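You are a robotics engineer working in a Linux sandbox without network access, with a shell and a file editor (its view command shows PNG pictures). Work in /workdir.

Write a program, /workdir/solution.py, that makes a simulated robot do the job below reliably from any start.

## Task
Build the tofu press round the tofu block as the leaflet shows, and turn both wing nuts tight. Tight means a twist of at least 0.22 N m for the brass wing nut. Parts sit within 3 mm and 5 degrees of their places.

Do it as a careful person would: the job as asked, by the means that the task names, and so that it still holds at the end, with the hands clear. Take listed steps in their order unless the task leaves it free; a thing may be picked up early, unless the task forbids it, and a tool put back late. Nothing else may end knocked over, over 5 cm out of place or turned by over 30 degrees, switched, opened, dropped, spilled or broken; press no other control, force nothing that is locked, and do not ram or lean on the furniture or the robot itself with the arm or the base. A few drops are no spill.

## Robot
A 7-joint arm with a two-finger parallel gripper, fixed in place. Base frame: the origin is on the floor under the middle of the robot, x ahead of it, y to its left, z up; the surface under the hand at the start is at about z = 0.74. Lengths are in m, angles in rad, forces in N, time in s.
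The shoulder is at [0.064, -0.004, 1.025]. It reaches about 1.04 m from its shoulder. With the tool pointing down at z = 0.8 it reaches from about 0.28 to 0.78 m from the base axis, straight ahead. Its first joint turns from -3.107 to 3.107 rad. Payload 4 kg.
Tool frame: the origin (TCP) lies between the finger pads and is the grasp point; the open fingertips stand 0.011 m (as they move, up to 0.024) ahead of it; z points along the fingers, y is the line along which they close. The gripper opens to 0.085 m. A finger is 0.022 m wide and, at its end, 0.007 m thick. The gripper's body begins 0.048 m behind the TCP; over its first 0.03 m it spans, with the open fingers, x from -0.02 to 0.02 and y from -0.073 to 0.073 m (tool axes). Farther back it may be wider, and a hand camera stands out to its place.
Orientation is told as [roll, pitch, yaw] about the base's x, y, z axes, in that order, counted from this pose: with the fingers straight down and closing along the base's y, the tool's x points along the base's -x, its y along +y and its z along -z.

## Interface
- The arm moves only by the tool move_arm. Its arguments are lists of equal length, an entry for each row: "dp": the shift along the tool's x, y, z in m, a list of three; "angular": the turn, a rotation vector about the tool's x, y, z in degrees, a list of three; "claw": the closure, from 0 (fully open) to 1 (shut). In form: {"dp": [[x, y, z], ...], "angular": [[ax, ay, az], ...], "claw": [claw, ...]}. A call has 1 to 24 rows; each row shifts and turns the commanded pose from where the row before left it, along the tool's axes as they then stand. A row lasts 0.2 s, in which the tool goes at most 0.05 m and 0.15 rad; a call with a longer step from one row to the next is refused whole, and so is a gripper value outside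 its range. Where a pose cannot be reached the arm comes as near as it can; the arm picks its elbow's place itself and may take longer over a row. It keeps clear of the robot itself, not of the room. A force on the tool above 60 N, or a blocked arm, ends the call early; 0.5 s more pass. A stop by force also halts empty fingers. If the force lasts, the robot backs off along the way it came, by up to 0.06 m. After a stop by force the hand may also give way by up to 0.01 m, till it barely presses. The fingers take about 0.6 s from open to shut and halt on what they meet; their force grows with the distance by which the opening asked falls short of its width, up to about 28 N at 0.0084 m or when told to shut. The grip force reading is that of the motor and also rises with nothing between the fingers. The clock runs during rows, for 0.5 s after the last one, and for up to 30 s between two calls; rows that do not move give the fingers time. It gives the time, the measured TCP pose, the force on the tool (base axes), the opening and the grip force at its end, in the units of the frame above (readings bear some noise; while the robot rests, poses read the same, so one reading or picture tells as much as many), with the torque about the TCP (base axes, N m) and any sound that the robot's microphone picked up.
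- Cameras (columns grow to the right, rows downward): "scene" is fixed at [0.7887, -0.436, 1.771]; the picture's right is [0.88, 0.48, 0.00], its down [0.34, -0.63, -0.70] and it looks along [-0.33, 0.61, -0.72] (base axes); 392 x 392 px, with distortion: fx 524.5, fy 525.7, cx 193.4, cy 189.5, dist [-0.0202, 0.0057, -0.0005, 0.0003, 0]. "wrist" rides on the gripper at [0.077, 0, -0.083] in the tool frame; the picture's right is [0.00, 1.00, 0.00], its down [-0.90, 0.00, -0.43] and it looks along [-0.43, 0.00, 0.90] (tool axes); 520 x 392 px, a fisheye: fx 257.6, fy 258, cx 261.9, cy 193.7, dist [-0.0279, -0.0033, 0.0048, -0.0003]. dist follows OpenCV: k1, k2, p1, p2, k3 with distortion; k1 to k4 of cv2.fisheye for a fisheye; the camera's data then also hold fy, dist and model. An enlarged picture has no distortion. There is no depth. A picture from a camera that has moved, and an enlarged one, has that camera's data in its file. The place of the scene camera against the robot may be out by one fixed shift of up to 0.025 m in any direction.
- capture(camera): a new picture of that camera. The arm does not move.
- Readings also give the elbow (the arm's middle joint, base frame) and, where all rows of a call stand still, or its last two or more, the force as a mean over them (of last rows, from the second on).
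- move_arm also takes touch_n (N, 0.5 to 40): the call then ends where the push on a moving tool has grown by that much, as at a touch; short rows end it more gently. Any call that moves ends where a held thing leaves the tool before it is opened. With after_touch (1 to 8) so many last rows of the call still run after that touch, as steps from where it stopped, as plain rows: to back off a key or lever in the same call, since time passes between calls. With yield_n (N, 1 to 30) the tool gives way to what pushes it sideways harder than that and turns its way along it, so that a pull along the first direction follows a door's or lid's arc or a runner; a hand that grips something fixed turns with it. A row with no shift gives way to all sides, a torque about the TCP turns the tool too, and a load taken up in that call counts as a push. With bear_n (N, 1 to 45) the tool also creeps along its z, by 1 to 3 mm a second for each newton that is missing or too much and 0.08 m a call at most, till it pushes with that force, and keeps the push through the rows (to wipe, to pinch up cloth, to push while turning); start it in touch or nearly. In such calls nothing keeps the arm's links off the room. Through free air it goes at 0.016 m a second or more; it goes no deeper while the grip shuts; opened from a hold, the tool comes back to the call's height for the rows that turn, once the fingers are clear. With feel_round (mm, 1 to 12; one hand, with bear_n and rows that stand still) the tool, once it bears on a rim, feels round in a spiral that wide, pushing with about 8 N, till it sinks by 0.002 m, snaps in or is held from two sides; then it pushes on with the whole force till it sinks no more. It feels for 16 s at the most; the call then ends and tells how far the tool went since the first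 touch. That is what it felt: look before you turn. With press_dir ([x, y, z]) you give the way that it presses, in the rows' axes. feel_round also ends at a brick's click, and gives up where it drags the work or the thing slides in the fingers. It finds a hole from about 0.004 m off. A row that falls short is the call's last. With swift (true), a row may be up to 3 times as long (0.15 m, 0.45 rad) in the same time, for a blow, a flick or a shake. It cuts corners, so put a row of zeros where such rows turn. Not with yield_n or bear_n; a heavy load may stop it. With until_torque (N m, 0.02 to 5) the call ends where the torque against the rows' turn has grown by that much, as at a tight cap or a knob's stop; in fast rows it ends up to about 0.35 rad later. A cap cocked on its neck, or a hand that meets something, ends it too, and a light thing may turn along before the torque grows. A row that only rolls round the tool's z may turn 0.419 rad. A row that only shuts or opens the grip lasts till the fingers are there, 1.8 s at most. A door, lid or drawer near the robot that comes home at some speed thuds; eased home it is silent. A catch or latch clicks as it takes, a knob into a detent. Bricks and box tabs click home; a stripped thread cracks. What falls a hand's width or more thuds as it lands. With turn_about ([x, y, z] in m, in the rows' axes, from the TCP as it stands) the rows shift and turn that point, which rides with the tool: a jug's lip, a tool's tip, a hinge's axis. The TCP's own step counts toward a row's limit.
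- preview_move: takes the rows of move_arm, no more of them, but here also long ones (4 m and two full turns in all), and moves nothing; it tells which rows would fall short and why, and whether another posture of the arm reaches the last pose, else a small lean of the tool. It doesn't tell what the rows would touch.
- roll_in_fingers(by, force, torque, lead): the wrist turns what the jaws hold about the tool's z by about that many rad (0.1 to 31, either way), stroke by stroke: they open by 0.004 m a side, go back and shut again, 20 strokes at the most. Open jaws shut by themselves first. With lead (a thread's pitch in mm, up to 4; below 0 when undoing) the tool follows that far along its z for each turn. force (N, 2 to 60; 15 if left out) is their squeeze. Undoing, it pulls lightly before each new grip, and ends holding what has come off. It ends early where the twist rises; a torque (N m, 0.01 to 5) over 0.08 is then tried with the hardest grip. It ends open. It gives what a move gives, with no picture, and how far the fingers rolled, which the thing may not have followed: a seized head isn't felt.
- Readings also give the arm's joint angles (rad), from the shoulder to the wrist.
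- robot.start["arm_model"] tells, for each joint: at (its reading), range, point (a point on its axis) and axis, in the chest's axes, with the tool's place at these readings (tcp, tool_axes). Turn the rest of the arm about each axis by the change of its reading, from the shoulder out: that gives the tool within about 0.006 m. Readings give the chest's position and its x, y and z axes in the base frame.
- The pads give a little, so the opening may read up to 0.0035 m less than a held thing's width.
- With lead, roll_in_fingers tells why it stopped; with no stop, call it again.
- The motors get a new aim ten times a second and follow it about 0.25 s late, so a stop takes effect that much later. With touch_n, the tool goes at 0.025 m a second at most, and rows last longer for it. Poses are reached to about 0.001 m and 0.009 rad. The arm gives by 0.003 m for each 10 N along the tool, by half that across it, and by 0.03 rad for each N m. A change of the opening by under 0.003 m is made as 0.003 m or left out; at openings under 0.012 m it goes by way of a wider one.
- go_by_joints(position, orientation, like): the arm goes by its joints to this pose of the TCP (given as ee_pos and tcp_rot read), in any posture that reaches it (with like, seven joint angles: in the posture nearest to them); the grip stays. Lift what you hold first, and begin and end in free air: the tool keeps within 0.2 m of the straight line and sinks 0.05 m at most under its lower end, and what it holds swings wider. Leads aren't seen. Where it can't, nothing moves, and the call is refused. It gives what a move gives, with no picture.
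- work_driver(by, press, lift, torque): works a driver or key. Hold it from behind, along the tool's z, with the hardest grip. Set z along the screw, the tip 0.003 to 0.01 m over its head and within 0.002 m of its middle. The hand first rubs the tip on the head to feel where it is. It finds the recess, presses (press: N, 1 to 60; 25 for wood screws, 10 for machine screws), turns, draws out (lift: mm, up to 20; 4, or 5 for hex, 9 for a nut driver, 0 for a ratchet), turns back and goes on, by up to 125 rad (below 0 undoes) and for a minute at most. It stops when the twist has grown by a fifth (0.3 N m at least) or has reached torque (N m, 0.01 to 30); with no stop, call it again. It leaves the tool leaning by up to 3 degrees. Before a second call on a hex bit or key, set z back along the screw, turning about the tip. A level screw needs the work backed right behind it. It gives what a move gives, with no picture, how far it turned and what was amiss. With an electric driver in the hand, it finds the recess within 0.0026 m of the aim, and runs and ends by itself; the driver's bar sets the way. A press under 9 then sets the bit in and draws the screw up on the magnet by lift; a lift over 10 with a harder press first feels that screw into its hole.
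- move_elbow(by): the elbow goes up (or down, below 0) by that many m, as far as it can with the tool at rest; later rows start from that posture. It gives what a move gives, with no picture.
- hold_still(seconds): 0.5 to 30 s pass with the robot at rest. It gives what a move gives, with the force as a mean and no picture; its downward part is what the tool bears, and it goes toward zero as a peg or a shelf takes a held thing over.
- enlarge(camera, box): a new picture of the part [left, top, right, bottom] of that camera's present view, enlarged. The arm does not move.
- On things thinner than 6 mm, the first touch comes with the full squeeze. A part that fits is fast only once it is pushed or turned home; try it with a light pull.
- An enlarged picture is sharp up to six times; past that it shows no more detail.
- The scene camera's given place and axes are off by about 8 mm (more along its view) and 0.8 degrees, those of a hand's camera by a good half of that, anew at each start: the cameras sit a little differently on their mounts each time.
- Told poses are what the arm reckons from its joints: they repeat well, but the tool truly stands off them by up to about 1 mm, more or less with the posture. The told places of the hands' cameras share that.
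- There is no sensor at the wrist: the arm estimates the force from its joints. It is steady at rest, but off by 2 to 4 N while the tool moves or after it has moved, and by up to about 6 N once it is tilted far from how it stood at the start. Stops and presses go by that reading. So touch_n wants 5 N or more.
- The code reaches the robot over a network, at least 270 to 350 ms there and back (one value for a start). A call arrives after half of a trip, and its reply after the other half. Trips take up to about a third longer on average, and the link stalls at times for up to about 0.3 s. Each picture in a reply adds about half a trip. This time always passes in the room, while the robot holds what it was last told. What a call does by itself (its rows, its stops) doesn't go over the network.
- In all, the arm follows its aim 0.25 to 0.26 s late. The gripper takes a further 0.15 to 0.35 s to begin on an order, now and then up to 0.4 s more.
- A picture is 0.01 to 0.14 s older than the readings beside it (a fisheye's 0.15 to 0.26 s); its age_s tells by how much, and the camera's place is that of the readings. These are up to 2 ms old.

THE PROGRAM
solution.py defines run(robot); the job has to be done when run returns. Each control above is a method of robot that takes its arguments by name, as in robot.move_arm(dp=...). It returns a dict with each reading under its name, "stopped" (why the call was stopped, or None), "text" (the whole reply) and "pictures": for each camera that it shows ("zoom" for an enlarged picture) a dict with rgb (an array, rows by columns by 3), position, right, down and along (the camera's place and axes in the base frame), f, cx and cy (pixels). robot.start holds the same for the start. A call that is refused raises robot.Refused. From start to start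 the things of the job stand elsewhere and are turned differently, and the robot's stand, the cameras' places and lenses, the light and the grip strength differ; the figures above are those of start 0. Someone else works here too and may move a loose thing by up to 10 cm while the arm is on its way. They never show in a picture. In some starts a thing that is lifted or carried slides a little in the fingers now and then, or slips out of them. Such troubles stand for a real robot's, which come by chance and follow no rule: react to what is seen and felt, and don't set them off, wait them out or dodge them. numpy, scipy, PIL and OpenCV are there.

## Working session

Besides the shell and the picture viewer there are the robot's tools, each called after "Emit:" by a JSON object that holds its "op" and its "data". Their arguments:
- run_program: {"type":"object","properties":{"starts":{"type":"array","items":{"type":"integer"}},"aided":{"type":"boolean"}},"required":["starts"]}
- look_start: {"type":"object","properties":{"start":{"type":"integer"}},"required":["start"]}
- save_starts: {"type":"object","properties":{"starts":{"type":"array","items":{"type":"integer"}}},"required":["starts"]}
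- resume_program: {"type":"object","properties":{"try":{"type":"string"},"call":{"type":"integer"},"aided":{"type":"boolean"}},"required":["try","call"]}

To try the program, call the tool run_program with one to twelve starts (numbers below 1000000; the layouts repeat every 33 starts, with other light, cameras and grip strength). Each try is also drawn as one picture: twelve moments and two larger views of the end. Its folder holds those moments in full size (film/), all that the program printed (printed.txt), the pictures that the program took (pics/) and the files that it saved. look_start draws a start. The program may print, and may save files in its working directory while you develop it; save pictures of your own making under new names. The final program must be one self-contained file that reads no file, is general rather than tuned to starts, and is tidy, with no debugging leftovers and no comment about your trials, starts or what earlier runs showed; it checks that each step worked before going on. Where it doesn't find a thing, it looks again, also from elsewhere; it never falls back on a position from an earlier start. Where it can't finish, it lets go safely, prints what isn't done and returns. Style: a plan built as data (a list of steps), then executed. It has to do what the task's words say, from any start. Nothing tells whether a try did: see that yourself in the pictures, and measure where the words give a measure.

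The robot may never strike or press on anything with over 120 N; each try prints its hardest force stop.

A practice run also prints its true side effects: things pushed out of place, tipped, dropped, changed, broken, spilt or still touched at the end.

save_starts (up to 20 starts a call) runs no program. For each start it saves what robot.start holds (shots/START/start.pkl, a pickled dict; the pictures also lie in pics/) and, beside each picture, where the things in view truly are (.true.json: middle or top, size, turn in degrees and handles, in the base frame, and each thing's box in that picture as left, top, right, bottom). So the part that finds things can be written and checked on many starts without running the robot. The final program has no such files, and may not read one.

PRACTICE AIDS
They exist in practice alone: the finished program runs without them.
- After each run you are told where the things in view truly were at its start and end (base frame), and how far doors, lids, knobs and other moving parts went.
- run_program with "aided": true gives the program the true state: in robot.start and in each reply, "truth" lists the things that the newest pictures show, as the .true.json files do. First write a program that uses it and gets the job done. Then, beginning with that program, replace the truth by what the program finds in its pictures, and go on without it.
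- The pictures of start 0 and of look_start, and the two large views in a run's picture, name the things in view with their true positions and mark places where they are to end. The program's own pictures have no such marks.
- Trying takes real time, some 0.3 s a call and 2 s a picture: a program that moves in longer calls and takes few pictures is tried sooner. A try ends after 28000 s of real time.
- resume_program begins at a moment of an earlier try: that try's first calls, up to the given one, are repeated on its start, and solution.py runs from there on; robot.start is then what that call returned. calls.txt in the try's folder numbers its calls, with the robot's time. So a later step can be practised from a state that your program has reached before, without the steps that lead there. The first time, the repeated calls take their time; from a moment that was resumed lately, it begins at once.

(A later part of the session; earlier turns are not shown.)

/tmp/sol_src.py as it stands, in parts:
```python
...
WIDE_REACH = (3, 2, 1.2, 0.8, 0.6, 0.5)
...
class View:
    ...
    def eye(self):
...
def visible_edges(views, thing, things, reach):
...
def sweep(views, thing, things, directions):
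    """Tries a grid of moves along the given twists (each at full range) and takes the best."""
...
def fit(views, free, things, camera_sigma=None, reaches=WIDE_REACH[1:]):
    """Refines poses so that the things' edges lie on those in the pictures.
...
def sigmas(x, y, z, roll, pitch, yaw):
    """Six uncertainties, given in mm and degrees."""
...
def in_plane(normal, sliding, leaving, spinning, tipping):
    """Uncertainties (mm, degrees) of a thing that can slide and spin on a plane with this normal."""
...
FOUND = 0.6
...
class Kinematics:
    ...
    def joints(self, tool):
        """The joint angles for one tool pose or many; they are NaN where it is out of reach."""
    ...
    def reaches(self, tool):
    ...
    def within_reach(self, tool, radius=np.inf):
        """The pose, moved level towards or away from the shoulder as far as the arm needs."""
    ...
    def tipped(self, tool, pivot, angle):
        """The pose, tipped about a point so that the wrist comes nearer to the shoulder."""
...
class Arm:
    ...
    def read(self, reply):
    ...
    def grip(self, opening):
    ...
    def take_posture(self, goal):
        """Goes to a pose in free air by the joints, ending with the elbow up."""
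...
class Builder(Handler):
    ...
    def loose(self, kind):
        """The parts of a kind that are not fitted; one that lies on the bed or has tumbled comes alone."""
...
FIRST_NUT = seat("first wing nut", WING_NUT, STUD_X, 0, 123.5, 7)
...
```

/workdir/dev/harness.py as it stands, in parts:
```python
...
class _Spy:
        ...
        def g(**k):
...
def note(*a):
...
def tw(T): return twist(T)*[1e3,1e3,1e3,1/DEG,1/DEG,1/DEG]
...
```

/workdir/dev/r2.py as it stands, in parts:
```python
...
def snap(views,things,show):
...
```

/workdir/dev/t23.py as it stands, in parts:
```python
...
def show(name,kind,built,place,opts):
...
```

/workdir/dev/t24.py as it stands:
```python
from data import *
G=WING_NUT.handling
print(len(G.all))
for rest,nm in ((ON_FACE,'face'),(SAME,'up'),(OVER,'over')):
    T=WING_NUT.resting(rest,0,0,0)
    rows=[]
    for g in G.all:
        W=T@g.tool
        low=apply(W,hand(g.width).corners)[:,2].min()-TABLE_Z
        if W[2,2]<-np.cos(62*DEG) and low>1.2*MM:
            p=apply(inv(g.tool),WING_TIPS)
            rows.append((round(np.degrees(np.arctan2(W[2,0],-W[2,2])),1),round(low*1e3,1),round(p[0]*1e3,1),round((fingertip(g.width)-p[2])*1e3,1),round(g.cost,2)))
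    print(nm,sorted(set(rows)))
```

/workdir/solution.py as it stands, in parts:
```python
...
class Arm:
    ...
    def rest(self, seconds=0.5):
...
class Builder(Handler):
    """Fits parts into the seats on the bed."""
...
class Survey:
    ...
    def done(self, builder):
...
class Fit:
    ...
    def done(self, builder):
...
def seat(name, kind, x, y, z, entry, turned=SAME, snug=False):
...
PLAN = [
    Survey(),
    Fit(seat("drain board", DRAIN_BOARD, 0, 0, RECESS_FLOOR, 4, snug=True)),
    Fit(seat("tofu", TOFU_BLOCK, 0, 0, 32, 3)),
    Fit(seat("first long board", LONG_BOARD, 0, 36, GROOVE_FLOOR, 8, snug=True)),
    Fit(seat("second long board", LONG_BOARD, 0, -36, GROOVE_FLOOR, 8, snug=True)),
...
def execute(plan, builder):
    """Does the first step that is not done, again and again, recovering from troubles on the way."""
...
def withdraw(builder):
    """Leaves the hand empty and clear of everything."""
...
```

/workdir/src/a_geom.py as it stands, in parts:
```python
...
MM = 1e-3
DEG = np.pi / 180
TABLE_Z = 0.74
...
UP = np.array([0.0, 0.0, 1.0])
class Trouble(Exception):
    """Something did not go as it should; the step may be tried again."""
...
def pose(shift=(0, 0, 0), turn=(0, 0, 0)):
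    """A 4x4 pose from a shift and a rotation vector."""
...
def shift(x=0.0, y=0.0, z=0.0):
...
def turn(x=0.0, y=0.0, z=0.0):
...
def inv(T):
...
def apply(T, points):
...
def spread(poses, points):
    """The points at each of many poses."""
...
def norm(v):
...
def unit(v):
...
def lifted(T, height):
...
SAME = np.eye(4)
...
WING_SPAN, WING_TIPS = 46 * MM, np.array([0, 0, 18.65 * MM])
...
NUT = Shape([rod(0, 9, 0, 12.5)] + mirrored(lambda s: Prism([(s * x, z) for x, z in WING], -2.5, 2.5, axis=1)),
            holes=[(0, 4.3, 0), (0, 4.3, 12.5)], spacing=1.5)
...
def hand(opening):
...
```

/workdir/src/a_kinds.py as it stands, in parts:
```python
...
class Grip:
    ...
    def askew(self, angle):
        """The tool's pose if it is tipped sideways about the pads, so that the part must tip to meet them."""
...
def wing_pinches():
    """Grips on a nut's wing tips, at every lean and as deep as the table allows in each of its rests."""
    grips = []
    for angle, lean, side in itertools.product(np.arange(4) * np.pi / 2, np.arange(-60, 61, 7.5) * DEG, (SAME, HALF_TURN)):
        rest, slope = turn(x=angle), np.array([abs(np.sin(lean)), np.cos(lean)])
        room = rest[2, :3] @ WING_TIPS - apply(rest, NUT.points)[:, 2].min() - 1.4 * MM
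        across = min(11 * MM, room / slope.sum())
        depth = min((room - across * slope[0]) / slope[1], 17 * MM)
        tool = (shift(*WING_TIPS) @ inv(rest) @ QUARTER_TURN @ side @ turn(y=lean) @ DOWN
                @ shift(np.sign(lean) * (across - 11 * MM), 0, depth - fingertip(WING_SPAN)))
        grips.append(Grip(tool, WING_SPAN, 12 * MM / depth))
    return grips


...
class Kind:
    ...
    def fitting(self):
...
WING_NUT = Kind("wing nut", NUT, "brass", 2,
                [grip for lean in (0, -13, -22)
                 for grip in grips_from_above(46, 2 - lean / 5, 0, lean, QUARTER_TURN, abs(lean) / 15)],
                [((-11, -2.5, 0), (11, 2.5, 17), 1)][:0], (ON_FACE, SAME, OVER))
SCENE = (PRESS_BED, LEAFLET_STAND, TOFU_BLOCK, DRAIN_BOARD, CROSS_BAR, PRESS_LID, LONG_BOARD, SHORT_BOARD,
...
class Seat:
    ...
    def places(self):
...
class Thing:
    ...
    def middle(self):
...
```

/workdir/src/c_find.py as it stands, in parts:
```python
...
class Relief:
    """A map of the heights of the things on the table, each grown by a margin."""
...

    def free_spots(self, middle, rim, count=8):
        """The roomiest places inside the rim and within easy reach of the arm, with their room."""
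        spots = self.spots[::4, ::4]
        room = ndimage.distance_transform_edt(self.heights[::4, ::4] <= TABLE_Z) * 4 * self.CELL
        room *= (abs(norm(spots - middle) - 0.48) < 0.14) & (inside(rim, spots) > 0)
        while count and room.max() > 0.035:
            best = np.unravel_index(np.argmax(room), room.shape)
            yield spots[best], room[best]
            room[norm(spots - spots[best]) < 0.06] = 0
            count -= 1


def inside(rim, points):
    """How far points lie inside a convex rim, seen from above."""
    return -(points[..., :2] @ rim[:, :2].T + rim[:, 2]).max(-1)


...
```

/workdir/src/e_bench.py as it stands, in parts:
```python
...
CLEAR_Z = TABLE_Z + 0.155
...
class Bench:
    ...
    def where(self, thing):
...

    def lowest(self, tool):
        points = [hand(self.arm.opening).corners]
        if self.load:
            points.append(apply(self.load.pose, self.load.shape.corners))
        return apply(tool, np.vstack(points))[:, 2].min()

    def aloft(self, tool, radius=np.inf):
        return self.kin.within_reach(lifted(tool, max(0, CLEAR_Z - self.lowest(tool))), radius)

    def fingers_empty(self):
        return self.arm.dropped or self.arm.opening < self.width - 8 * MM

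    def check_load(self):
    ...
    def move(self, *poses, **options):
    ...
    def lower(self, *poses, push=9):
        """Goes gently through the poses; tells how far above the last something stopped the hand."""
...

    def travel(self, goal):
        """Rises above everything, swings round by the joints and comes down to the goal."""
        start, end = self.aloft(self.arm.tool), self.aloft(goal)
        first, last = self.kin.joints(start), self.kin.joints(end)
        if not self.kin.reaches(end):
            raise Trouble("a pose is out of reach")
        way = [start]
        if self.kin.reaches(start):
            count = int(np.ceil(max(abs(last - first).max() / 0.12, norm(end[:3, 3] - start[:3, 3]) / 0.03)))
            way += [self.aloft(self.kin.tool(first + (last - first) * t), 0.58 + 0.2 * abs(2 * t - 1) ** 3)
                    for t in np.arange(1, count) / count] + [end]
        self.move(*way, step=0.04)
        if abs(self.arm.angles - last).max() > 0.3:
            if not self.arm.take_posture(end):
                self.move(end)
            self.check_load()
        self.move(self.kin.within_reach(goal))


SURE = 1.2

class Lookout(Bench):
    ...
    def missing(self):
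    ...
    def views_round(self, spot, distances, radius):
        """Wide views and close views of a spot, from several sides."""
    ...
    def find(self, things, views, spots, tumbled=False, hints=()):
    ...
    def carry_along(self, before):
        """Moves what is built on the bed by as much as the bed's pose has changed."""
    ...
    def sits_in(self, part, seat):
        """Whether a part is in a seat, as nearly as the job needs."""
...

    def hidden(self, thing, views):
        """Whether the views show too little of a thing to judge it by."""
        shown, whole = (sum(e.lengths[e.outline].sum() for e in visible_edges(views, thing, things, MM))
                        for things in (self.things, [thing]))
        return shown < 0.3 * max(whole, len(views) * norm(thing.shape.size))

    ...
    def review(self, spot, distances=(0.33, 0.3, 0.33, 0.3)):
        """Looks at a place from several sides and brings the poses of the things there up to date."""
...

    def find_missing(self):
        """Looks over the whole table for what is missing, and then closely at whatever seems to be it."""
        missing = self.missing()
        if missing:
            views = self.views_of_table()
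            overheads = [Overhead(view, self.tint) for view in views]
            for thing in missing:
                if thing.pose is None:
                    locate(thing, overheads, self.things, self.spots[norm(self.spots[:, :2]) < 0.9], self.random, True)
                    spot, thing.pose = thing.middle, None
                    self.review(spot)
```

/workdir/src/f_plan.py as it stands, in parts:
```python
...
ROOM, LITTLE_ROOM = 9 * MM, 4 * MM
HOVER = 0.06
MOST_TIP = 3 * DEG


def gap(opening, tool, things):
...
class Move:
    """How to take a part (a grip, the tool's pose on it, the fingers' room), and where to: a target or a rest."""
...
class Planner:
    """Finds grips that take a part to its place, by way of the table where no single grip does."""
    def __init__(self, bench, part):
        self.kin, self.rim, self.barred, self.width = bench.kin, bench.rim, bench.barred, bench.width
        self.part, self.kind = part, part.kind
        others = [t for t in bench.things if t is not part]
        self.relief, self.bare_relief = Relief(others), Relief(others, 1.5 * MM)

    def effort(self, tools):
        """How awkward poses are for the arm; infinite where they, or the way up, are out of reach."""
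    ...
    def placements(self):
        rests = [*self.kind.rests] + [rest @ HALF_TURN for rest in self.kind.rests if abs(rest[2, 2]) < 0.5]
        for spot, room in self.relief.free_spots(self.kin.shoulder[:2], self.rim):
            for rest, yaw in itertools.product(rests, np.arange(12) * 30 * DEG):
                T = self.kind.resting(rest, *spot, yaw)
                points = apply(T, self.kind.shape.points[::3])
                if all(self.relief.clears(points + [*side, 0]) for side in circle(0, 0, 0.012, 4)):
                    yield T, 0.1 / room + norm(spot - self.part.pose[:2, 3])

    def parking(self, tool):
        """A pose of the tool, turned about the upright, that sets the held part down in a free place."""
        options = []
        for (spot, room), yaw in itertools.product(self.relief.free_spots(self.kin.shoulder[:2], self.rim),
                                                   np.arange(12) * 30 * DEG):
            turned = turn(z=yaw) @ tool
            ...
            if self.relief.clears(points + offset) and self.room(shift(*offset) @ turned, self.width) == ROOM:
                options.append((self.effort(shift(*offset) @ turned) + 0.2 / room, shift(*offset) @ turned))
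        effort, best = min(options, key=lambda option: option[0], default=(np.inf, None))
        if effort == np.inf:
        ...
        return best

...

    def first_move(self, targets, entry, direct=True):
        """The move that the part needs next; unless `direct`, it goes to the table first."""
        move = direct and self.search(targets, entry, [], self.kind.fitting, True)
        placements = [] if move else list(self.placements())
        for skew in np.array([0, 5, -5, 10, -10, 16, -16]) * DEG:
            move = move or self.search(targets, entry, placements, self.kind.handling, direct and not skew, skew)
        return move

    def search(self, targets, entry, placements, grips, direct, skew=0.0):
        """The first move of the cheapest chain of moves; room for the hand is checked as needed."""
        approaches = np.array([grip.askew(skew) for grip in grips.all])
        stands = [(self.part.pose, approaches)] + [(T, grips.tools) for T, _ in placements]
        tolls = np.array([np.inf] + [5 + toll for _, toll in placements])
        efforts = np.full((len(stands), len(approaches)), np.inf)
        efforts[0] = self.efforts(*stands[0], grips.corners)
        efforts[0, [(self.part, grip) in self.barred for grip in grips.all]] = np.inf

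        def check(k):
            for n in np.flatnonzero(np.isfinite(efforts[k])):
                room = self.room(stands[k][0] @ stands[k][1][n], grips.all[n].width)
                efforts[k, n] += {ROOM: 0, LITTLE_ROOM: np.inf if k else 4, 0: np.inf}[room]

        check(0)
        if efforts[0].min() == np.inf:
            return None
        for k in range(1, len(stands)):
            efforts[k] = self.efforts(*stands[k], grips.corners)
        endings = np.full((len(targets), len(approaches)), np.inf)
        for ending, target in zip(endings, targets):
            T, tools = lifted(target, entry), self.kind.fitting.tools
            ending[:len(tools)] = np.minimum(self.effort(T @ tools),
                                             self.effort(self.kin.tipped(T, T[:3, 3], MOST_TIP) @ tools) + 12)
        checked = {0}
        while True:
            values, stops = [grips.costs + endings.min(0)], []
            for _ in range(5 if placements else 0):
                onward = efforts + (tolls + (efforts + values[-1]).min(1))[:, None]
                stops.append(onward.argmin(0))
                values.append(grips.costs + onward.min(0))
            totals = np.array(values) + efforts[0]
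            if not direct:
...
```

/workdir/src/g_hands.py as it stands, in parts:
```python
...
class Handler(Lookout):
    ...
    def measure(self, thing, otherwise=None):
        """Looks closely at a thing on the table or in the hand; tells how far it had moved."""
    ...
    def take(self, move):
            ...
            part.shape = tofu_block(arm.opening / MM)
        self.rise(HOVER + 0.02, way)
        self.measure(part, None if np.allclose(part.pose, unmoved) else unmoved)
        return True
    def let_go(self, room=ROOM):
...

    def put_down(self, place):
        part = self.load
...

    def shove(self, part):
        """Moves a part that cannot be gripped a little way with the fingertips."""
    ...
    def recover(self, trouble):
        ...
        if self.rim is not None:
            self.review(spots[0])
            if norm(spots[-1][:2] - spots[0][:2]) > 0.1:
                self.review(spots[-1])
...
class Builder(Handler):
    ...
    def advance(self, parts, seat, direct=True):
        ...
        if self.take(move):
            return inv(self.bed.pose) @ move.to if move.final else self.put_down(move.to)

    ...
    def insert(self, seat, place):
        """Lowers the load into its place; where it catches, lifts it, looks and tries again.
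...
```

```bash
cd /workdir && python3 - <<'E'
def sub(path, old, new, count=1):
    s=open(path).read()
    assert s.count(old)>=1, (path, old[:60])
    open(path,'w').write(s.replace(old,new,count))
sub('src/a_kinds.py','np.sign(lean) * (across - 11 * MM)','np.sign(lean) * (11 * MM - across)')
sub('src/a_kinds.py','[((-11, -2.5, 0), (11, 2.5, 17), 1)][:0]','[((-3, -9, 0), (3, 9, 12.5), 1)]')

# ---- travel
s=open('src/e_bench.py').read()
a=s.index('    def aloft('); b=s.index('    def fingers_empty')
s=s[:a]+'''    def aloft(self, tool, radius=np.inf, height=CLEAR_Z):
        return self.kin.within_reach(lifted(tool, max(0, height - self.lowest(tool))), radius)

'''+s[b:]
a=s.index('    def lowest('); b=s.index('    def aloft(')
s=s[:a]+'''    def corners(self):
        """The corners of the hand and of its load, in the tool frame."""
        load = [apply(self.load.pose, self.load.shape.corners)] if self.load else []
        return np.vstack([hand(self.arm.opening).corners] + load)

    def lowest(self, tool):
        return apply(tool, self.corners())[:, 2].min()

'''+s[b:]
a=s.index('    def travel('); b=s.index('SURE = 1.2')
s=s[:a]+'''    def route(self, goal, height):
        """Poses at a height that turn as the joints would, while the TCP goes on an arc round the shoulder."""
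        start, end = (self.aloft(tool, height=height) for tool in (self.arm.tool, goal))
        if not self.kin.reaches(end):
            raise Trouble("a pose is out of reach")
        if not self.kin.reaches(start):
            return [start]
        first, last = self.kin.joints(start), self.kin.joints(end)
        (x, y, z), way = (np.array([start, end])[:, :3, 3] - self.kin.shoulder).T, []
        count = int(np.ceil(max(abs(last - first).max() / 0.12, norm(end[:3, 3] - start[:3, 3]) / 0.03)))
        for t in np.arange(1, count) / count:
            radius, swing, rise = np.array([np.hypot(x, y), np.unwrap(np.arctan2(y, x)), z]) @ [1 - t, t]
            tool, limit = self.kin.tool(first + (last - first) * t), 0.58 + 0.2 * abs(2 * t - 1) ** 3
            tool[:3, 3] = self.kin.shoulder + apply(turn(z=swing), [min(radius, limit), 0, rise])
            way.append(self.aloft(tool, limit, height))
        return [start] + way + [end]

    def carrying_height(self, goal):
        """The least height at which a load passes over all that stands, or may be put, near its way."""
        points = spread(np.array(self.route(goal, TABLE_Z + 0.03)), self.corners())
        rise, height = (points[..., 2] - points[..., 2].min(1, keepdims=True)).ravel(), TABLE_Z
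        for thing in self.things:
            if thing.pose is None:
                return CLEAR_Z
            if thing is not self.load:
                outline = self.outline(thing)[::4]
                near = cdist(points[..., :2].reshape(-1, 2), outline[:, :2]).min(1) < 0.11
                height = max(height, outline[:, 2].max() - rise[near].min(initial=np.inf))
        return min(height + 0.03, CLEAR_Z)

    def travel(self, goal):
        """Rises above the things, swings round and comes down to the goal."""
        way = self.route(goal, self.carrying_height(goal) if self.load else CLEAR_Z)
        self.move(*way, step=0.04)
        if len(way) == 1 or abs(self.arm.angles - self.kin.joints(way[-1])).max() > 0.3:
            self.move(self.aloft(self.arm.aim))
            if not self.arm.take_posture(self.aloft(goal)):
                self.move(self.aloft(goal))
            self.check_load()
        self.move(self.kin.within_reach(goal))


'''+s[b:]
open('src/e_bench.py','w').write(s)

# ---- free spots
s=open('src/c_find.py').read()
a=s.index('    def free_spots('); b=s.index('def inside(')
s=s[:a]+'''    def free_spots(self, middle, rim, near, count=8):
        """Roomy places well inside the rim and within easy reach of the arm, each with a toll."""
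        spots = self.spots[::4, ::4]
        room = ndimage.distance_transform_edt(self.heights[::4, ::4] <= TABLE_Z) * 4 * self.CELL
        usable = (abs(norm(spots - middle) - 0.48) < 0.14) & (inside(rim, spots) > 0) & (room > 0.035)
        room = np.clip(np.minimum(room, inside(rim, spots) + 0.05), 0.01, 0.13)
        tolls = np.where(usable, 0.25 / room + 4 * norm(spots - near[:2]), np.inf)
        while count and tolls.min() < np.inf:
            best = np.unravel_index(np.argmin(tolls), tolls.shape)
            yield spots[best], tolls[best]
            tolls[norm(spots - spots[best]) < 0.08] = np.inf
            count -= 1


'''+s[b:]
open('src/c_find.py','w').write(s)

# ---- planner
p='src/f_plan.py'
sub(p,'''        others = [t for t in bench.things if t is not part]
        self.relief, self.bare_relief = Relief(others), Relief(others, 1.5 * MM)
''','''        others = [t for t in bench.things if t is not part]
        self.relief, self.bare_relief = Relief(others), Relief(others, 1.5 * MM)
        self.spots = list(self.relief.free_spots(self.kin.shoulder[:2], bench.rim, bench.where(part)[:3, 3]))
''')
sub(p,'''        for spot, room in self.relief.free_spots(self.kin.shoulder[:2], self.rim):
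''','''        for spot, toll in self.spots:
''')
sub(p,'''yield T, 0.1 / room + norm(spot - self.part.pose[:2, 3])''','''yield T, toll + 3''')
sub(p,'''        for (spot, room), yaw in itertools.product(self.relief.free_spots(self.kin.shoulder[:2], self.rim),
                                                   np.arange(12) * 30 * DEG):''','''        for (spot, toll), yaw in itertools.product(self.spots, np.arange(12) * 30 * DEG):''')
sub(p,'''+ 0.2 / room, shift''','''+ toll, shift''')
s=open(p).read()
a=s.index('    def first_move(')
s=s[:a]+'''    def first_move(self, targets, entry, direct=True):
        """The move that the part needs next; unless `direct`, it goes to the table first."""
        return (direct and self.search(targets, entry, [], self.kind.fitting, True, ())
                or self.search(targets, entry, list(self.placements()), self.kind.handling, direct, SKEWS))

    def squared(self):
        """The pose that a wing nut would have if it had not rolled or tipped, with its wing tips where they are."""
        T = self.part.pose
        up = max(np.vstack([np.eye(3)[1:], -np.eye(3)[1:]]) @ T[:3, :3].T, key=lambda axis: axis[2])
        tips = apply(T, WING_TIPS)
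        square = shift(*tips) @ turn(*unit(np.cross(up, UP)) * np.arccos(min(up[2], 1))) @ shift(*-tips) @ T
        return lifted(square, apply(T, NUT.points)[:, 2].min() - apply(square, NUT.points)[:, 2].min())

    def approaches(self, grips, skews):
        """For each grip the effort, the tool's pose on the part and the fingers' room; askew if need be."""
        tries = [(0, grips.tools)] + [(abs(skew), np.array([g.askew(skew * DEG) for g in grips.all])) for skew in skews]
        if self.kind is WING_NUT:
            tries.insert(1, (1, inv(self.part.pose) @ self.squared() @ grips.tools))
        best, tools, rooms = np.full(len(grips.all), np.inf), grips.tools.copy(), np.zeros(len(grips.all))
        for toll, tried in tries:
            efforts = self.efforts(self.part.pose, tried, grips.corners) + toll
            for n in np.flatnonzero(efforts < best):
                room = self.room(self.part.pose @ tried[n], grips.all[n].width)
                if room and efforts[n] + 4 * (room < ROOM) < best[n] and (self.part, grips.all[n]) not in self.barred:
                    best[n], tools[n], rooms[n] = efforts[n] + 4 * (room < ROOM), tried[n], room
        return best, tools, rooms

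    def search(self, targets, entry, placements, grips, direct, skews):
        """The first move of the cheapest chain of moves; room for the hand at a placement is checked as needed."""
        openings, approaches, rooms = self.approaches(grips, skews)
        if openings.min() == np.inf:
            return None
        tolls = np.array([toll for _, toll in placements])
        efforts = np.array([self.efforts(T, grips.tools, grips.corners) for T, _ in placements])
        endings = np.full((len(targets), len(grips.all)), np.inf)
        for ending, target in zip(endings, targets):
            T, tools = lifted(target, entry), self.kind.fitting.tools
            ending[:len(tools)] = np.minimum(self.effort(T @ tools),
                                             self.effort(self.kin.tipped(T, T[:3, 3], MOST_TIP) @ tools) + 12)
        checked = set()
        while True:
            values, stops = [grips.costs + endings.min(0)], []
            for _ in range(5 if placements else 0):
                onward = efforts + (tolls + (efforts + values[-1]).min(1))[:, None]
                stops.append(onward.argmin(0))
                values.append(grips.costs + onward.min(0))
            totals = np.array(values) + openings
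            if not direct:
                totals[0] = np.inf
            if totals.min() == np.inf:
                return None
            depth, first = np.unravel_index(totals.argmin(), totals.shape)
            chain, n = [], first
            for level in reversed(range(depth)):
                chain.append(stops[level][n])
                n = np.argmin(efforts[chain[-1]] + values[level])
            if checked.issuperset(chain):
                goal = placements[chain[0]][0] if depth else targets[endings[:, first].argmin()]
                return Move(self.part, grips.all[first], approaches[first], rooms[first], goal, not depth, totals.min())
            for k in set(chain) - checked:
                checked.add(k)
                for n in np.flatnonzero(np.isfinite(efforts[k])):
                    if self.room(placements[k][0] @ grips.tools[n], grips.all[n].width) < ROOM:
                        efforts[k, n] = np.inf
'''
s=s.replace("MOST_TIP = 3 * DEG\n","MOST_TIP = 3 * DEG\nSKEWS = (5, -5, 10, -10, 16, -16)\n")
open(p,'w').write(s)

# ---- handler
p='src/g_hands.py'
s=open(p).read()
a=s.index('    def put_down('); b=s.index('    def shove(')
s=s[:a]+'''    def put_down(self, move):
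        """Sets the load on the table: square if the hand has room for that, else as it is, to right itself."""
        part, planner = self.load, Planner(self, self.load)
        tool = move.to @ inv(part.pose)
        if planner.efforts(SAME, tool[None], self.corners()[None] + 2 * MM * tool[2, :3]).min() == np.inf:
            tool = move.to @ move.grip.tool
        self.travel(lifted(tool, 0.03))
        for height in (0.008, 0.3 * MM):
            self.measure(part)
            lowest = min(apply(tool @ part.pose, part.shape.points)[:, 2].min(),
                         apply(tool, hand(self.width).corners)[:, 2].min() - MM)
            if self.lower(self.kin.within_reach(lifted(tool, TABLE_Z + height - lowest))) > 5 * MM:
                raise Trouble(f"there is no room to put the {part.name} down")
        self.let_go()
        part.pose = shift(*(part.middle - apply(move.to, part.shape.middle))[:2]) @ move.to
        self.rise(HOVER)
        self.measure(part)

'''+s[b:]
s=s.replace("else self.put_down(move.to)","else self.put_down(move)")
s=s.replace("self.rise(HOVER + 0.02, way)","self.rise(np.clip(np.ptp(self.outline(part)[:, 2]) + 0.015, 0.035, 0.08), way)")
s=s.replace("""            self.review(spots[0])
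""","""            self.review(spots[0], suspect=lost)
""")
open(p,'w').write(s)
E
cd dev && python3 t24.py | sed 's/np.float64//g' | grep -E "^(face|over|[0-9])"
```

```text
474
face [((-45.0), (1.4), (5.6), (5.4), (2.23)), ((-37.5), (1.4), (5.6), (5.4), (2.21)), ((-30.0), (1.4), (5.4), (5.6), (2.16)), ((-22.5), (1.4), (5.2), (5.8), (2.06)), ((-15.0), (1.4), (4.8), (6.2), (1.93)), ((-7.5), (1.4), (4.2), (6.8), (1.77)), ((-0.0), (1.4), (0.0), (7.6), (1.58)), ((7.5), (1.4), (-4.2), (6.8), (1.77)), ((15.0), (1.4), (-4.8), (6.2), (1.93)), ((22.5), (1.4), (-5.2), (5.8), (2.06)), ((30.0), (1.4), (-5.4), (5.6), (2.16)), ((37.5), (1.4), (-5.6), (5.4), (2.21)), ((45.0), (1.4), (-5.6), (5.4), (2.23)), ((52.5), (1.4), (-5.6), (5.4), (2.21)), ((60.0), (1.4), (-5.4), (5.6), (2.16))]
over [((-45.0), (1.4), (8.2), (2.8), (4.3)), ((-45.0), (2.0), (3.1), (-3.1), (1.67)), ((-45.0), (2.0), (5.9), (-0.3), (1.8)), ((-45.0), (2.0), (9.5), (3.3), (1.8)), ((-45.0), (9.0), (8.1), (-8.1), (2.72)), ((-45.0), (9.0), (10.9), (-5.2), (2.05)), ((-45.0), (9.0), (14.4), (-1.7), (1.82)), ((-45.0), (10.0), (8.8), (-8.8), (3.3)), ((-45.0), (10.0), (11.6), (-5.9), (2.28)), ((-45.0), (10.0), (15.1), (-2.4), (1.94)), ((-45.0), (14.0), (18.0), (-5.2), (2.61)), ((-37.5), (1.4), (8.2), (2.8), (4.26)), ((-30.0), (1.4), (8.1), (2.9), (4.15)), ((-30.0), (2.2), (1.2), (-2.1), (1.71)), ((-30.0), (2.2), (4.7), (-0.1), (1.73)), ((-30.0), (2.2), (9.0), (2.4), (1.75)), ((-30.0), (11.2), (5.7), (-9.9), (2.95)), ((-30.0), (11.2), (9.2), (-7.9), (2.23)), ((-30.0), (11.2), (13.5), (-5.4), (1.91)), ((-30.0), (12.2), (9.7), (-8.7), (2.51)), ((-30.0), (12.2), (14.0), (-6.2), (2.09)), ((-30.0), (13.2), (10.2), (-9.6), (2.83)), ((-30.0), (13.2), (14.5), (-7.1), (2.3)), ((-22.5), (1.4), (8.0), (3.0), (3.97)), ((-15.0), (1.4), (7.8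), (3.2), (3.72)), ((-15.0), (2.9), (0.1), (-0.4), (1.75)), ((-15.0), (2.9), (4.0), (0.6), (1.73)), ((-15.0), (2.9), (8.8), (1.9), (1.71)), ((-15.0), (13.9), (3.0), (-11.0), (2.89)), ((-15.0), (13.9), (6.8), (-10.0), (2.56)), ((-15.0), (13.9), (11.6), (-8.7), (2.35)), ((-15.0), (14.9), (3.2), (-12.0), (3.32)), ((-15.0), (14.9), (7.1), (-10.9), (2.89)), ((-15.0), (14.9), (11.9), (-9.6), (2.66)), ((-7.5), (1.4), (7.5), (3.5), (3.41)), ((-0.0), (1.4), (0.0), (3.9), (3.04)), ((0.0), (5.8), (-10.0), (-0.4), (2.58)), ((0.0), (5.8), (-9.0), (-0.4), (2.11)), ((0.0), (5.8), (-4.0), (-0.4), (1.79)), ((0.0), (5.8), (0.0), (-0.4), (1.79)), ((0.0), (5.8), (4.0), (-0.4), (1.79)), ((0.0), (5.8), (9.0), (-0.4), (2.11)), ((0.0), (5.8), (10.0), (-0.4), (2.58)), ((0.0), (13.8), (-10.0), (-8.4), (3.09)), ((0.0), (13.8), (-9.0), (-8.4), (2.52)), ((0.0), (13.8), (-4.0), (-8.4), (2.14)), ((0.0), (13.8), (0.0), (-8.4), (2.14)), ((0.0), (13.8), (4.0), (-8.4), (2.14)), ((0.0), (13.8), (9.0), (-8.4), (2.52)), ((0.0), (13.8), (10.0), (-8.4), (3.09)), ((0.0), (16.8), (-4.0), (-11.4), (3.01)), ((0.0), (16.8), (0.0), (-11.4), (3.01)), ((0.0), (16.8), (4.0), (-11.4), (3.01)), ((7.5), (1.4), (-7.5), (3.5), (3.41)), ((15.0), (1.4), (-7.8), (3.2), (3.72)), ((15.0), (2.9), (-8.8), (1.9), (1.71)), ((15.0), (2.9), (-4.0), (0.6), (1.73)), ((15.0), (2.9), (-0.1), (-0.4), (1.75)), ((15.0), (13.9), (-11.6), (-8.7), (2.35)), ((15.0), (13.9), (-6.8), (-10.0), (2.56)), ((15.0), (13.9), (-3.0), (-11.0), (2.89)), ((15.0), (14.9), (-11.9), (-9.6), (2.66)), ((15.0), (14.9), (-7.1), (-10.9), (2.89)), ((15.0), (14.9), (-3.2), (-12.0), (3.32)), ((22.5), (1.4), (-8.0), (3.0), (3.97)), ((30.0), (1.4), (-8.1), (2.9), (4.15)), ((30.0), (2.2), (-9.0), (2.4), (1.75)), ((30.0), (2.2), (-4.7), (-0.1), (1.73)), ((30.0), (2.2), (-1.2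), (-2.1), (1.71)), ((30.0), (11.2), (-13.5), (-5.4), (1.91)), ((30.0), (11.2), (-9.2), (-7.9), (2.23)), ((30.0), (11.2), (-5.7), (-9.9), (2.95)), ((30.0), (12.2), (-14.0), (-6.2), (2.09)), ((30.0), (12.2), (-9.7), (-8.7), (2.51)), ((30.0), (13.2), (-14.5), (-7.1), (2.3)), ((30.0), (13.2), (-10.2), (-9.6), (2.83)), ((37.5), (1.4), (-8.2), (2.8), (4.26)), ((45.0), (1.4), (-8.2), (2.8), (4.3)), ((45.0), (2.0), (-9.5), (3.3), (1.8)), ((45.0), (2.0), (-5.9), (-0.3), (1.8)), ((45.0), (2.0), (-3.1), (-3.1), (1.67)), ((45.0), (9.0), (-14.4), (-1.7), (1.82)), ((45.0), (9.0), (-10.9), (-5.2), (2.05)), ((45.0), (9.0), (-8.1), (-8.1), (2.72)), ((45.0), (10.0), (-15.1), (-2.4), (1.94)), ((45.0), (10.0), (-11.6), (-5.9), (2.28)), ((45.0), (10.0), (-8.8), (-8.8), (3.3)), ((45.0), (14.0), (-18.0), (-5.2), (2.61)), ((52.5), (1.4), (-8.2), (2.8), (4.26)), ((60.0), (1.4), (-8.1), (2.9), (4.15)), ((60.0), (2.2), (-10.0), (4.6), (1.73)), ((60.0), (2.2), (-7.5), (0.3), (1.71)), ((60.0), (2.2), (-5.5), (-3.2), (1.97)), ((60.0), (7.2), (-14.4), (2.1), (1.71)), ((60.0), (7.2), (-11.9), (-2.2), (1.8)), ((60.0), (7.2), (-9.9), (-5.7), (2.93)), ((60.0), (8.2), (-15.2), (1.6), (1.73)), ((60.0), (8.2), (-12.7), (-2.7), (1.87)), ((60.0), (13.2), (-19.6), (-0.9), (2.39)), ((60.0), (13.2), (-17.1), (-5.2), (2.7))]
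```

```bash
cd /workdir && python3 - <<'E'
def sub(path, old, new, count=1):
    s=open(path).read()
    assert s.count(old)>=1, (path, old[:60])
    open(path,'w').write(s.replace(old,new,count))
sub('src/g_hands.py','planner.efforts(SAME, tool[None], self.corners()[None] + 2 * MM * tool[2, :3]).min() == np.inf','planner.efforts(shift(z=MM), tool[None], hand(self.width).corners[None])[0] == np.inf')
p='src/e_bench.py'
s=open(p).read()
a=s.index('    def hidden('); b=s.index('    def find_missing(')
s=s[:a]+'''    def exposure(self, thing, views):
        """How much of a thing's outline the views show."""
        shown, whole = (sum(e.lengths[e.outline].sum() for e in visible_edges(views, thing, things, MM))
                        for things in (self.things, [thing]))
        return shown / max(whole, len(views) * norm(thing.shape.size))

    def confirm(self, thing, views):
        """Whether a loose thing still is about where it was."""
        before = thing.pose
        share = fit(views, {thing: in_plane(before[2, :3], 2, 0.3, 2, 0.1)}, self.things, reaches=WIDE_REACH)[thing][0]
        note("  confirm", thing.name, share, tw(inv(before) @ thing.pose))
        if thing is self.bed:
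            self.carry_along(before)
        return share > (FOUND if thing.kind.grips else 0.4)

    def check_seat(self, part, views, spots):
        """Takes a fitted part for loose again if it is missing from its seat, or clearly better seen out of it."""
        x, y, z, roll, pitch, yaw = np.diag(sigmas(6, 6, 7, 8, 5, 20 if part.kind is WING_NUT else 6))
        before, margin, results = part.pose, 0.06 / self.exposure(part, views), []

        def weigh(play):
            share = fit(views, {part: play}, self.things)[part][0]
            results.append((share - margin * (not self.sits_in(part, part.seat)), part.pose))

        weigh(sigmas(0.5, 0.5, 0.2, 0.15, 0.15, 0.3))
        for directions in ([z, pitch], [z, roll, y], [x, y, yaw]):
            part.pose = before
            sweep(views, part, self.things, directions)
            weigh(sigmas(1.5, 1.5, 1.5, 2, 2, 2))
        if max(share for share, _ in results) < FOUND:
            self.find([part], views, spots, True)
            if part.pose is not None:
                weigh(sigmas(1.5, 1.5, 1.5, 2, 2, 2))
        share, part.pose = max(results, key=lambda result: result[0])
        note("  seated", part.name, margin, np.array([r[0] for r in results]), tw(inv(self.bed.pose) @ part.pose))
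        if share < ABSENT:
            part.pose = part.seat = None
        elif not self.sits_in(part, part.seat):
            part.seat = None
        elif part.kind is not WING_NUT:
            part.pose = before

    def review(self, spot, distances=(0.33, 0.3, 0.33, 0.3), suspect=None):
        """Looks at a place from several sides and brings the poses of the things there up to date."""
        wide, close = self.views_round(np.r_[spot[:2], TABLE_Z + 0.04], distances, 0.1)
        views, near = wide + close, self.spots[norm(self.spots[:, :2] - spot[:2]) < 0.26]
        self.find(self.missing(), views, near, True)
        doubted = {}
        for thing in self.things:
            if thing.pose is None or norm(thing.middle[:2] - spot[:2]) > 0.22 or self.exposure(thing, views) < 0.3:
                continue
            before = thing.pose
            if thing.seat:
                self.check_seat(thing, views, near)
            elif thing is self.bed and not self.confirm(thing, views):
                self.find([thing], views, near, hints={thing: before})
                thing.pose = before if thing.pose is None else thing.pose
                self.carry_along(before)
            elif thing is not self.bed and (thing is suspect or not self.confirm(thing, views)):
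                doubted[thing] = before
        for thing in doubted:
            thing.pose = None
        if doubted:
            self.find(self.missing(), views, near, True, doubted)
        for thing, before in doubted.items():
            if thing.pose is None and not thing.kind.grips:
                thing.pose = before
        note("  review", snap(wide[:1] + close, self.things, self.things))

'''+s[b:]
s=s.replace("SURE = 1.2\n","SURE, ABSENT = 1.2, 0.45\n")
open(p,'w').write(s)
E
cat dev/t20.py; sed -n 1,200p runs/032_start6/calls.txt | sed -n 1,5p
```

```text
import sys; sys.path.insert(0,'dev')
from data import *
import time
def untw(v): v=np.array(v,float); return pose(v[:3]*MM,v[3:]*DEG)
def scene(run):
    log=pickle.load(open(run+'/log.pkl','rb')); st=log[0][2]; first={}; 
    ts=[r['truth'] for n,k,r in log if isinstance(r,dict) and r.get('truth')]
    all0=truths(sum(ts[:8],[])); last=truths(sum(ts[::-1][:12],[]))
    things=last+[t for t in all0 if not any(o.kind is t.kind for o in last)]
    return Kinematics(st),things,all0
for run,p,near in (('runs/030_start3',[512.65,164.69,768.19,-3.03,-135.72,115.01],(.511,.131)),('runs/029_start35',None,(.577,.347))):
    kin,things,all0=scene(run); part=min((t for t in things if t.kind is LONG_BOARD),key=lambda t:norm(t.middle[:2]-near))
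    part.pose=untw(p) if p else shift(.577,.347,.764)@turn(z=-124*DEG)@turn(x=-np.pi/2)@pose(-LONG.middle)
    bed=[t for t in things if t.kind is PRESS_BED][0]
    rim=ConvexHull(np.vstack([apply(t.pose,t.shape.corners)[:,:2] for t in all0 if t.kind.grips or t.kind is PRESS_BED])).equations
    b=types.SimpleNamespace(kin=kin,things=things,barred=set(),rim=rim,width=0)
    pl=Planner(b,part); g=part.kind.handling; tools=part.pose@g.tools
    e=pl.efforts(part.pose,g.tools,g.corners); print(run,len(things),'feasible',np.isfinite(e).sum(),'room',sum(pl.room(tools[n],g.all[n].width)>0 for n in np.flatnonzero(np.isfinite(e))))
    tg=[bed.pose@shift(0,-.036,.014)@h for h in (SAME,HALF_TURN)]
    t0=time.time(); m=pl.first_move(tg,.014); print(m and (m.cost,tw(m.to),tw(m.grip.tool)),time.time()-t0)
t0=time.time(); print({k.name:len(k.handling.all) for k in SCENE if k.grips},time.time()-t0,len(hand(.03).points))
print([(t.name,t.middle) for t in things]); P=list(pl.placements()); print(len(P)); print([pl.effort(lifted(T,.014)@part.kind.fitting.tools) for T in tg])
1 0.9 s move_arm
2 2.4 s move_arm
3 6.7 s go_by_joints
4 8.2 s move_arm
5 8.6 s capture
```

```bash
cd /workdir && cat > dev/state.py <<'E'

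_B=[]; _init=Builder.__init__
def _binit(s,*a): _init(s,*a); _B.append(s)
Builder.__init__=_binit
_note=note
def dump_state(b,n):
    _os.makedirs('st',exist_ok=True)
    _pk.dump(dict(things=[(t.pose,t.seat and t.seat.name,t.tight) for t in b.things],error=b.camera.error,rim=b.rim,tint=b.tint,spots=b.spots.astype('f4'),claw=b.arm.claw,start=b._start if hasattr(b,'_start') else b.robot.start),open(f'st/{n}.pkl','wb'))
def note(*a):
    _note(*a)
    if a[0]=='STEP' and _B and _B[-1].rim is not None and not _B[-1].load: dump_state(_B[-1],a[2]-1+globals().get('CALL',0))
def restore(robot,path):
    st=_pk.load(open(path,'rb')); now=robot.start; robot.start=st['start']
    b=Builder(robot,[step.seat for step in PLAN if isinstance(step,Fit)]); b._start=robot.start; robot.start=now
    b.camera.error,b.rim,b.tint,b.spots,b.arm.claw,b.surveys=st['error'],st['rim'],st['tint'],st['spots'].astype(float),st['claw'],1
    for t,(T,s,tight) in zip(b.things,st['things']): t.pose,t.seat,t.tight=T,next((x for x in b.seats if x.name==s),None),tight
    b.arm.rest(); b.arm.aim=b.arm.tool
    return b
E
cat > dev/build.sh <<'E'
#!/bin/bash
# usage: build.sh [experiment.py]  -> solution.py with harness
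cd /workdir; cat src/*.py dev/harness.py dev/snap.py dev/state.py "$@" > solution.py; python3 -m py_compile solution.py
E
cat > dev/res.sh <<'E'
#!/bin/bash
# usage: res.sh runfolder call [extra.py] : builds a solution that goes on from that saved state
cd /workdir; cat > /tmp/res.py <<EE

CALL=$2
def main(robot):
    b=restore(robot,'/workdir/runs/$1/st/$2.pkl')
    globals().get('before',lambda b:None)(b)
    try: execute(PLAN,b)
    finally: withdraw(b)
    print('undone',[s.title for s in PLAN if not s.done(b)])
EE
dev/build.sh /tmp/res.py $3
E
chmod +x dev/res.sh; cat runs/032_start6/solution.py dev/state.py > solution.py; (time timeout 560 python3 dev/replay.py runs/032_start6) 2>&1 | tail -5; ls /tmp/rp/st
```

```text
Not done: fitting the first wing nut; tightening the first wing nut; fitting the second wing nut; tightening the second wing nut; checking the finished press.

real	3m45.779s
user	4m29.567s
sys	0m3.325s
100.pkl
1008.pkl
150.pkl
212.pkl
261.pkl
308.pkl
355.pkl
405.pkl
44.pkl
455.pkl
505.pkl
558.pkl
594.pkl
643.pkl
670.pkl
697.pkl
826.pkl
978.pkl
```

```bash
cd /workdir && cp -r /tmp/rp/st runs/032_start6/ && cat > dev/t25.py <<'E'
"""offline: plan from a saved state"""
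import sys; sys.path.insert(0,'/workdir/dev')
from data import *
import time
def bench(path):
    st=pickle.load(open(path,'rb'))
    b=Builder(types.SimpleNamespace(start=st['start']),[step.seat for step in PLAN if isinstance(step,Fit)])
    b.camera.error,b.rim,b.tint,b.spots=st['error'],st['rim'],st['tint'],st['spots'].astype(float)
    for t,(T,s,tight) in zip(b.things,st['things']): t.pose,t.seat,t.tight=T,next((x for x in b.seats if x.name==s),None),tight
    return b
def lean(T): return round(float(np.degrees(np.arctan2(T[2,0],-T[2,2])))),round(float(np.degrees(np.arcsin(T[2,1]))))
if __name__=='__main__':
  for n in (558,594,697,826,978,1008):
    b=bench(f'/workdir/runs/032_start6/st/{n}.pkl')
    for part in b.loose(WING_NUT):
        t0=time.time(); m=Planner(b,part).first_move([b.bed.pose@p for p in FIRST_NUT.places],.012)
        print(n,part.pose[:3,3]*1e3,'up',part.pose[2,:3],m and (round(m.cost,1),m.final,m.room,lean(part.pose@m.approach),lean(m.to@m.grip.tool),m.to[:3,3]*1e3,m.to[2,:3]),round(time.time()-t0,1))
        if m:
            b.arm.tool=lifted(part.pose@m.approach,.035); b.arm.opening=.046; T=part.pose; part.pose=inv(m.approach); part.held=True; b.load=part
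            g=lifted(m.to@m.grip.tool,.03); h=b.carrying_height(g); w=np.array(b.route(g,h)); q=b.kin.joints(w)
            print('     h',round((h-TABLE_Z)*1e3),len(w),'min inside',inside(b.rim,w[:,:3,3]).min().round(3),'nan',np.isnan(q[:,0]).sum(),'max dq',np.nanmax(abs(np.diff(q,axis=0)),0))
            part.pose=T; part.held=False; b.load=None
E
python3 dev/t25.py
```

```text
Traceback (most recent call last):
  File "/workdir/dev/t25.py", line 14, in <module>
    b=bench(f'/workdir/runs/032_start6/st/{n}.pkl')
  File "/workdir/dev/t25.py", line 6, in bench
    st=pickle.load(open(path,'rb'))
EOFError: Ran out of input
```

```bash
cd /workdir && sed -i 's/    _pk.dump(dict(things/    __import__("pickle").dump(dict(things/' dev/state.py && cat runs/032_start6/solution.py dev/state.py > solution.py; (timeout 560 python3 dev/replay.py runs/032_start6) 2>&1 | tail -1; cp -r /tmp/rp/st runs/032_start6/; python3 dev/t25.py
```

```text
Not done: fitting the first wing nut; tightening the first wing nut; fitting the second wing nut; tightening the second wing nut; checking the finished press.
558 [319.06  88.46 749.72] up [-0.  1. -0.] (np.float64(17.9), False, np.float64(0.009000000000000001), (0, 0), (0, 0), array([340., 218., 749.]), array([0., 1., 0.])) 0.7
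     h 155 10 min inside 0.019 nan 0 max dq [0.04 0.02 0.   0.02 0.   0.01 0.11]
558 [329.46 325.88 748.57] up [0. 1. 0.] None 0.2
594 [319.06  88.46 749.72] up [-0.  1. -0.] (np.float64(17.6), False, np.float64(0.009000000000000001), (0, 0), (0, 0), array([350., 248., 749.]), array([0., 1., 0.])) 0.4
     h 155 9 min inside 0.019 nan 0 max dq [0.05 0.03 0.   0.04 0.   0.01 0.12]
594 [312.17 455.69 752.37] up [ 0.01  0.9  -0.43] None 0.2
697 [ 469.62 -462.25  748.35] up [0.26 0.97 0.01] None 0.2
697 [312.17 455.69 752.37] up [ 0.01  0.9  -0.43] None 0.2
826 [ 546.32 -467.93  752.59] up [-0.   -0.9  -0.44] None 0.2
826 [313.65 266.22 748.13] up [ 0.22  0.98 -0.01] None 0.2
978 [ 546.57 -468.95  752.16] up [-0.01 -0.9  -0.44] None 0.2
978 [ 596.68 -280.31  753.17] up [ 0.01  0.9  -0.44] None 0.2
1008 [ 546.58 -468.78  752.21] up [-0.01 -0.9  -0.44] None 0.2
1008 [ 593.07 -280.74  753.25] up [-0.    0.91 -0.42] (np.float64(9.3), False, np.float64(0.009000000000000001), (45, 0), (-45, 0), array([ 590., -280.,  740.]), array([0., 0., 1.])) 0.4
     h 43 17 min inside 0.151 nan 0 max dq [0.04 0.06 0.   0.09 1.69 0.21 1.79]
```

```bash
cd /workdir && cat > /tmp/d.py <<'E'
import sys; sys.path.insert(0,'/workdir/dev')
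from t25 import *
b=bench('/workdir/runs/032_start6/st/558.pkl'); part=b.loose(WING_NUT)[1]
pl=Planner(b,part); print(pl.spots); g=part.kind.handling
o,a,r=pl.approaches(g,SKEWS)
print([(lean(part.pose@a[n]),round(o[n],1)) for n in np.flatnonzero(np.isfinite(o))])
P=list(pl.placements()); print(len(P))
E=np.array([pl.efforts(T,g.tools,g.corners) for T,_ in P])
for n in np.flatnonzero(np.isfinite(o)): print(lean(part.pose@a[n]),[int(np.isfinite(E[[abs(T[2,2]-z)<.1 for T,_ in P],n]).sum()) for z in (0,1,-1)])
print([pl.effort(lifted(b.bed.pose@p,.012)@part.kind.fitting.tools) for p in FIRST_NUT.places[:3]])
E
python3 /tmp/d.py
```

```text
[(array([0.35, 0.32]), np.float64(2.863244207097985)), (array([0.34, 0.24]), np.float64(3.3563966245542907)), (array([0.63, 0.15]), np.float64(3.8928903485687516)), (array([ 0.62, -0.12]), np.float64(4.080920596721992)), (array([0.64, 0.07]), np.float64(4.109524405040689)), (array([ 0.6, -0.2]), np.float64(4.288637267412527)), (array([ 0.64, -0.01]), np.float64(4.329759752990585)), (array([ 0.56, -0.28]), np.float64(4.516112655527145))]
[]
384
[array([ inf, 0.04,  inf, 0.02,  inf, 0.04]), array([0.9 , 0.04, 1.19, 0.07, 1.38, 0.25]), array([0.38, 0.08, 0.65, 0.2 , 0.85, 0.41])]
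```

```bash
cd /workdir && python3 - <<'E'
def sub(path, old, new, count=1):
    s=open(path).read()
    assert s.count(old)>=1, (path, old[:60])
    open(path,'w').write(s.replace(old,new,count))
p='src/f_plan.py'
sub(p,"return lifted(square, apply(T, NUT.points)[:, 2].min() - apply(square, NUT.points)[:, 2].min())","floor = apply(T, NUT.points)[:, 2].min()\n        return lifted(square, (floor if floor > TABLE_Z + 2 * MM else TABLE_Z) - apply(square, NUT.points)[:, 2].min())")
sub(p,"            tries.insert(1, (1, inv(self.part.pose) @ self.squared() @ grips.tools))","            tries[1:1] = [(1 + mm, inv(self.part.pose) @ lifted(self.squared(), mm * MM) @ grips.tools) for mm in (0, 1.5)]")
E
python3 dev/t25.py | sed 's/np.float64//g'
```

```text
558 [319.06  88.46 749.72] up [-0.  1. -0.] ((17.9), False, (0.009000000000000001), (0, 0), (0, 0), array([340., 218., 749.]), array([0., 1., 0.])) 0.7
     h 155 10 min inside 0.019 nan 0 max dq [0.04 0.02 0.   0.02 0.   0.01 0.11]
558 [329.46 325.88 748.57] up [0. 1. 0.] ((11.2), False, (0.009000000000000001), (-45, 0), (45, 0), array([350., 320., 740.]), array([0., 0., 1.])) 0.5
     h 133 22 min inside -0.002 nan 0 max dq [0.07 0.03 0.   0.12 0.24 0.08 0.2 ]
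594 [319.06  88.46 749.72] up [-0.  1. -0.] ((17.6), False, (0.009000000000000001), (0, 0), (0, 0), array([350., 248., 749.]), array([0., 1., 0.])) 0.4
     h 155 9 min inside 0.019 nan 0 max dq [0.05 0.03 0.   0.04 0.   0.01 0.12]
594 [312.17 455.69 752.37] up [ 0.01  0.9  -0.43] ((12.0), False, (0.009000000000000001), (-30, 0), (60, 0), array([350., 320., 740.]), array([0., 0., 1.])) 0.4
     h 155 23 min inside -0.117 nan 2 max dq [0.06 0.07 0.   0.17 0.11 0.08 0.13]
697 [ 469.62 -462.25  748.35] up [0.26 0.97 0.01] ((9.6), False, (0.009000000000000001), (-45, 0), (45, 0), array([ 520., -390.,  740.]), array([0., 0., 1.])) 0.4
     h 30 16 min inside -0.01 nan 0 max dq [0.06 0.07 0.   0.1  1.65 0.24 1.81]
697 [312.17 455.69 752.37] up [ 0.01  0.9  -0.43] ((12.0), False, (0.009000000000000001), (-30, 0), (60, 0), array([350., 320., 740.]), array([0., 0., 1.])) 0.4
     h 155 23 min inside -0.117 nan 2 max dq [0.06 0.07 0.   0.17 0.11 0.08 0.13]
826 [ 546.32 -467.93  752.59] up [-0.   -0.9  -0.44] ((16.9), False, (0.009000000000000001), (0, 0), (0, 0), array([ 524.  , -400.39,  749.  ]), array([ 0., -1.,  0.])) 0.4
     h 30 14 min inside -0.013 nan 0 max dq [0.01 0.12 0.   0.26 0.   0.15 0.12]
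826 [313.65 266.22 748.13] up [ 0.22  0.98 -0.01] ((10.5), False, (0.009000000000000001), (-45, 0), (45, 0), array([350., 260., 740.]), array([0., 0., 1.])) 0.4
     h 155 26 min inside 0.009 nan 0 max dq [0.02 0.02 0.   0.05 0.05 0.05 0.13]
978 [ 546.57 -468.95  752.16] up [-0.01 -0.9  -0.44] ((17.1), False, (0.009000000000000001), (0, 0), (0, 0), array([ 516.  , -389.61,  749.  ]), array([ 0., -1.,  0.])) 0.4
     h 43 14 min inside -0.013 nan 0 max dq [0.   0.12 0.   0.27 0.   0.15 0.12]
978 [ 596.68 -280.31  753.17] up [ 0.01  0.9  -0.44] ((9.3), False, (0.009000000000000001), (45, 0), (-45, 0), array([ 600., -280.,  740.]), array([0., 0., 1.])) 0.4
     h 43 17 min inside 0.147 nan 0 max dq [0.04 0.06 0.   0.1  1.64 0.2  1.74]
1008 [ 546.58 -468.78  752.21] up [-0.01 -0.9  -0.44] ((17.2), False, (0.009000000000000001), (0, 0), (0, 0), array([ 516.  , -389.61,  749.  ]), array([ 0., -1.,  0.])) 0.4
     h 43 14 min inside -0.013 nan 0 max dq [0.   0.12 0.   0.27 0.   0.15 0.12]
1008 [ 593.07 -280.74  753.25] up [-0.    0.91 -0.42] ((9.3), False, (0.009000000000000001), (45, 0), (-45, 0), array([ 590., -280.,  740.]), array([0., 0., 1.])) 0.4
     h 43 17 min inside 0.151 nan 0 max dq [0.04 0.06 0.   0.09 1.69 0.21 1.79]
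```

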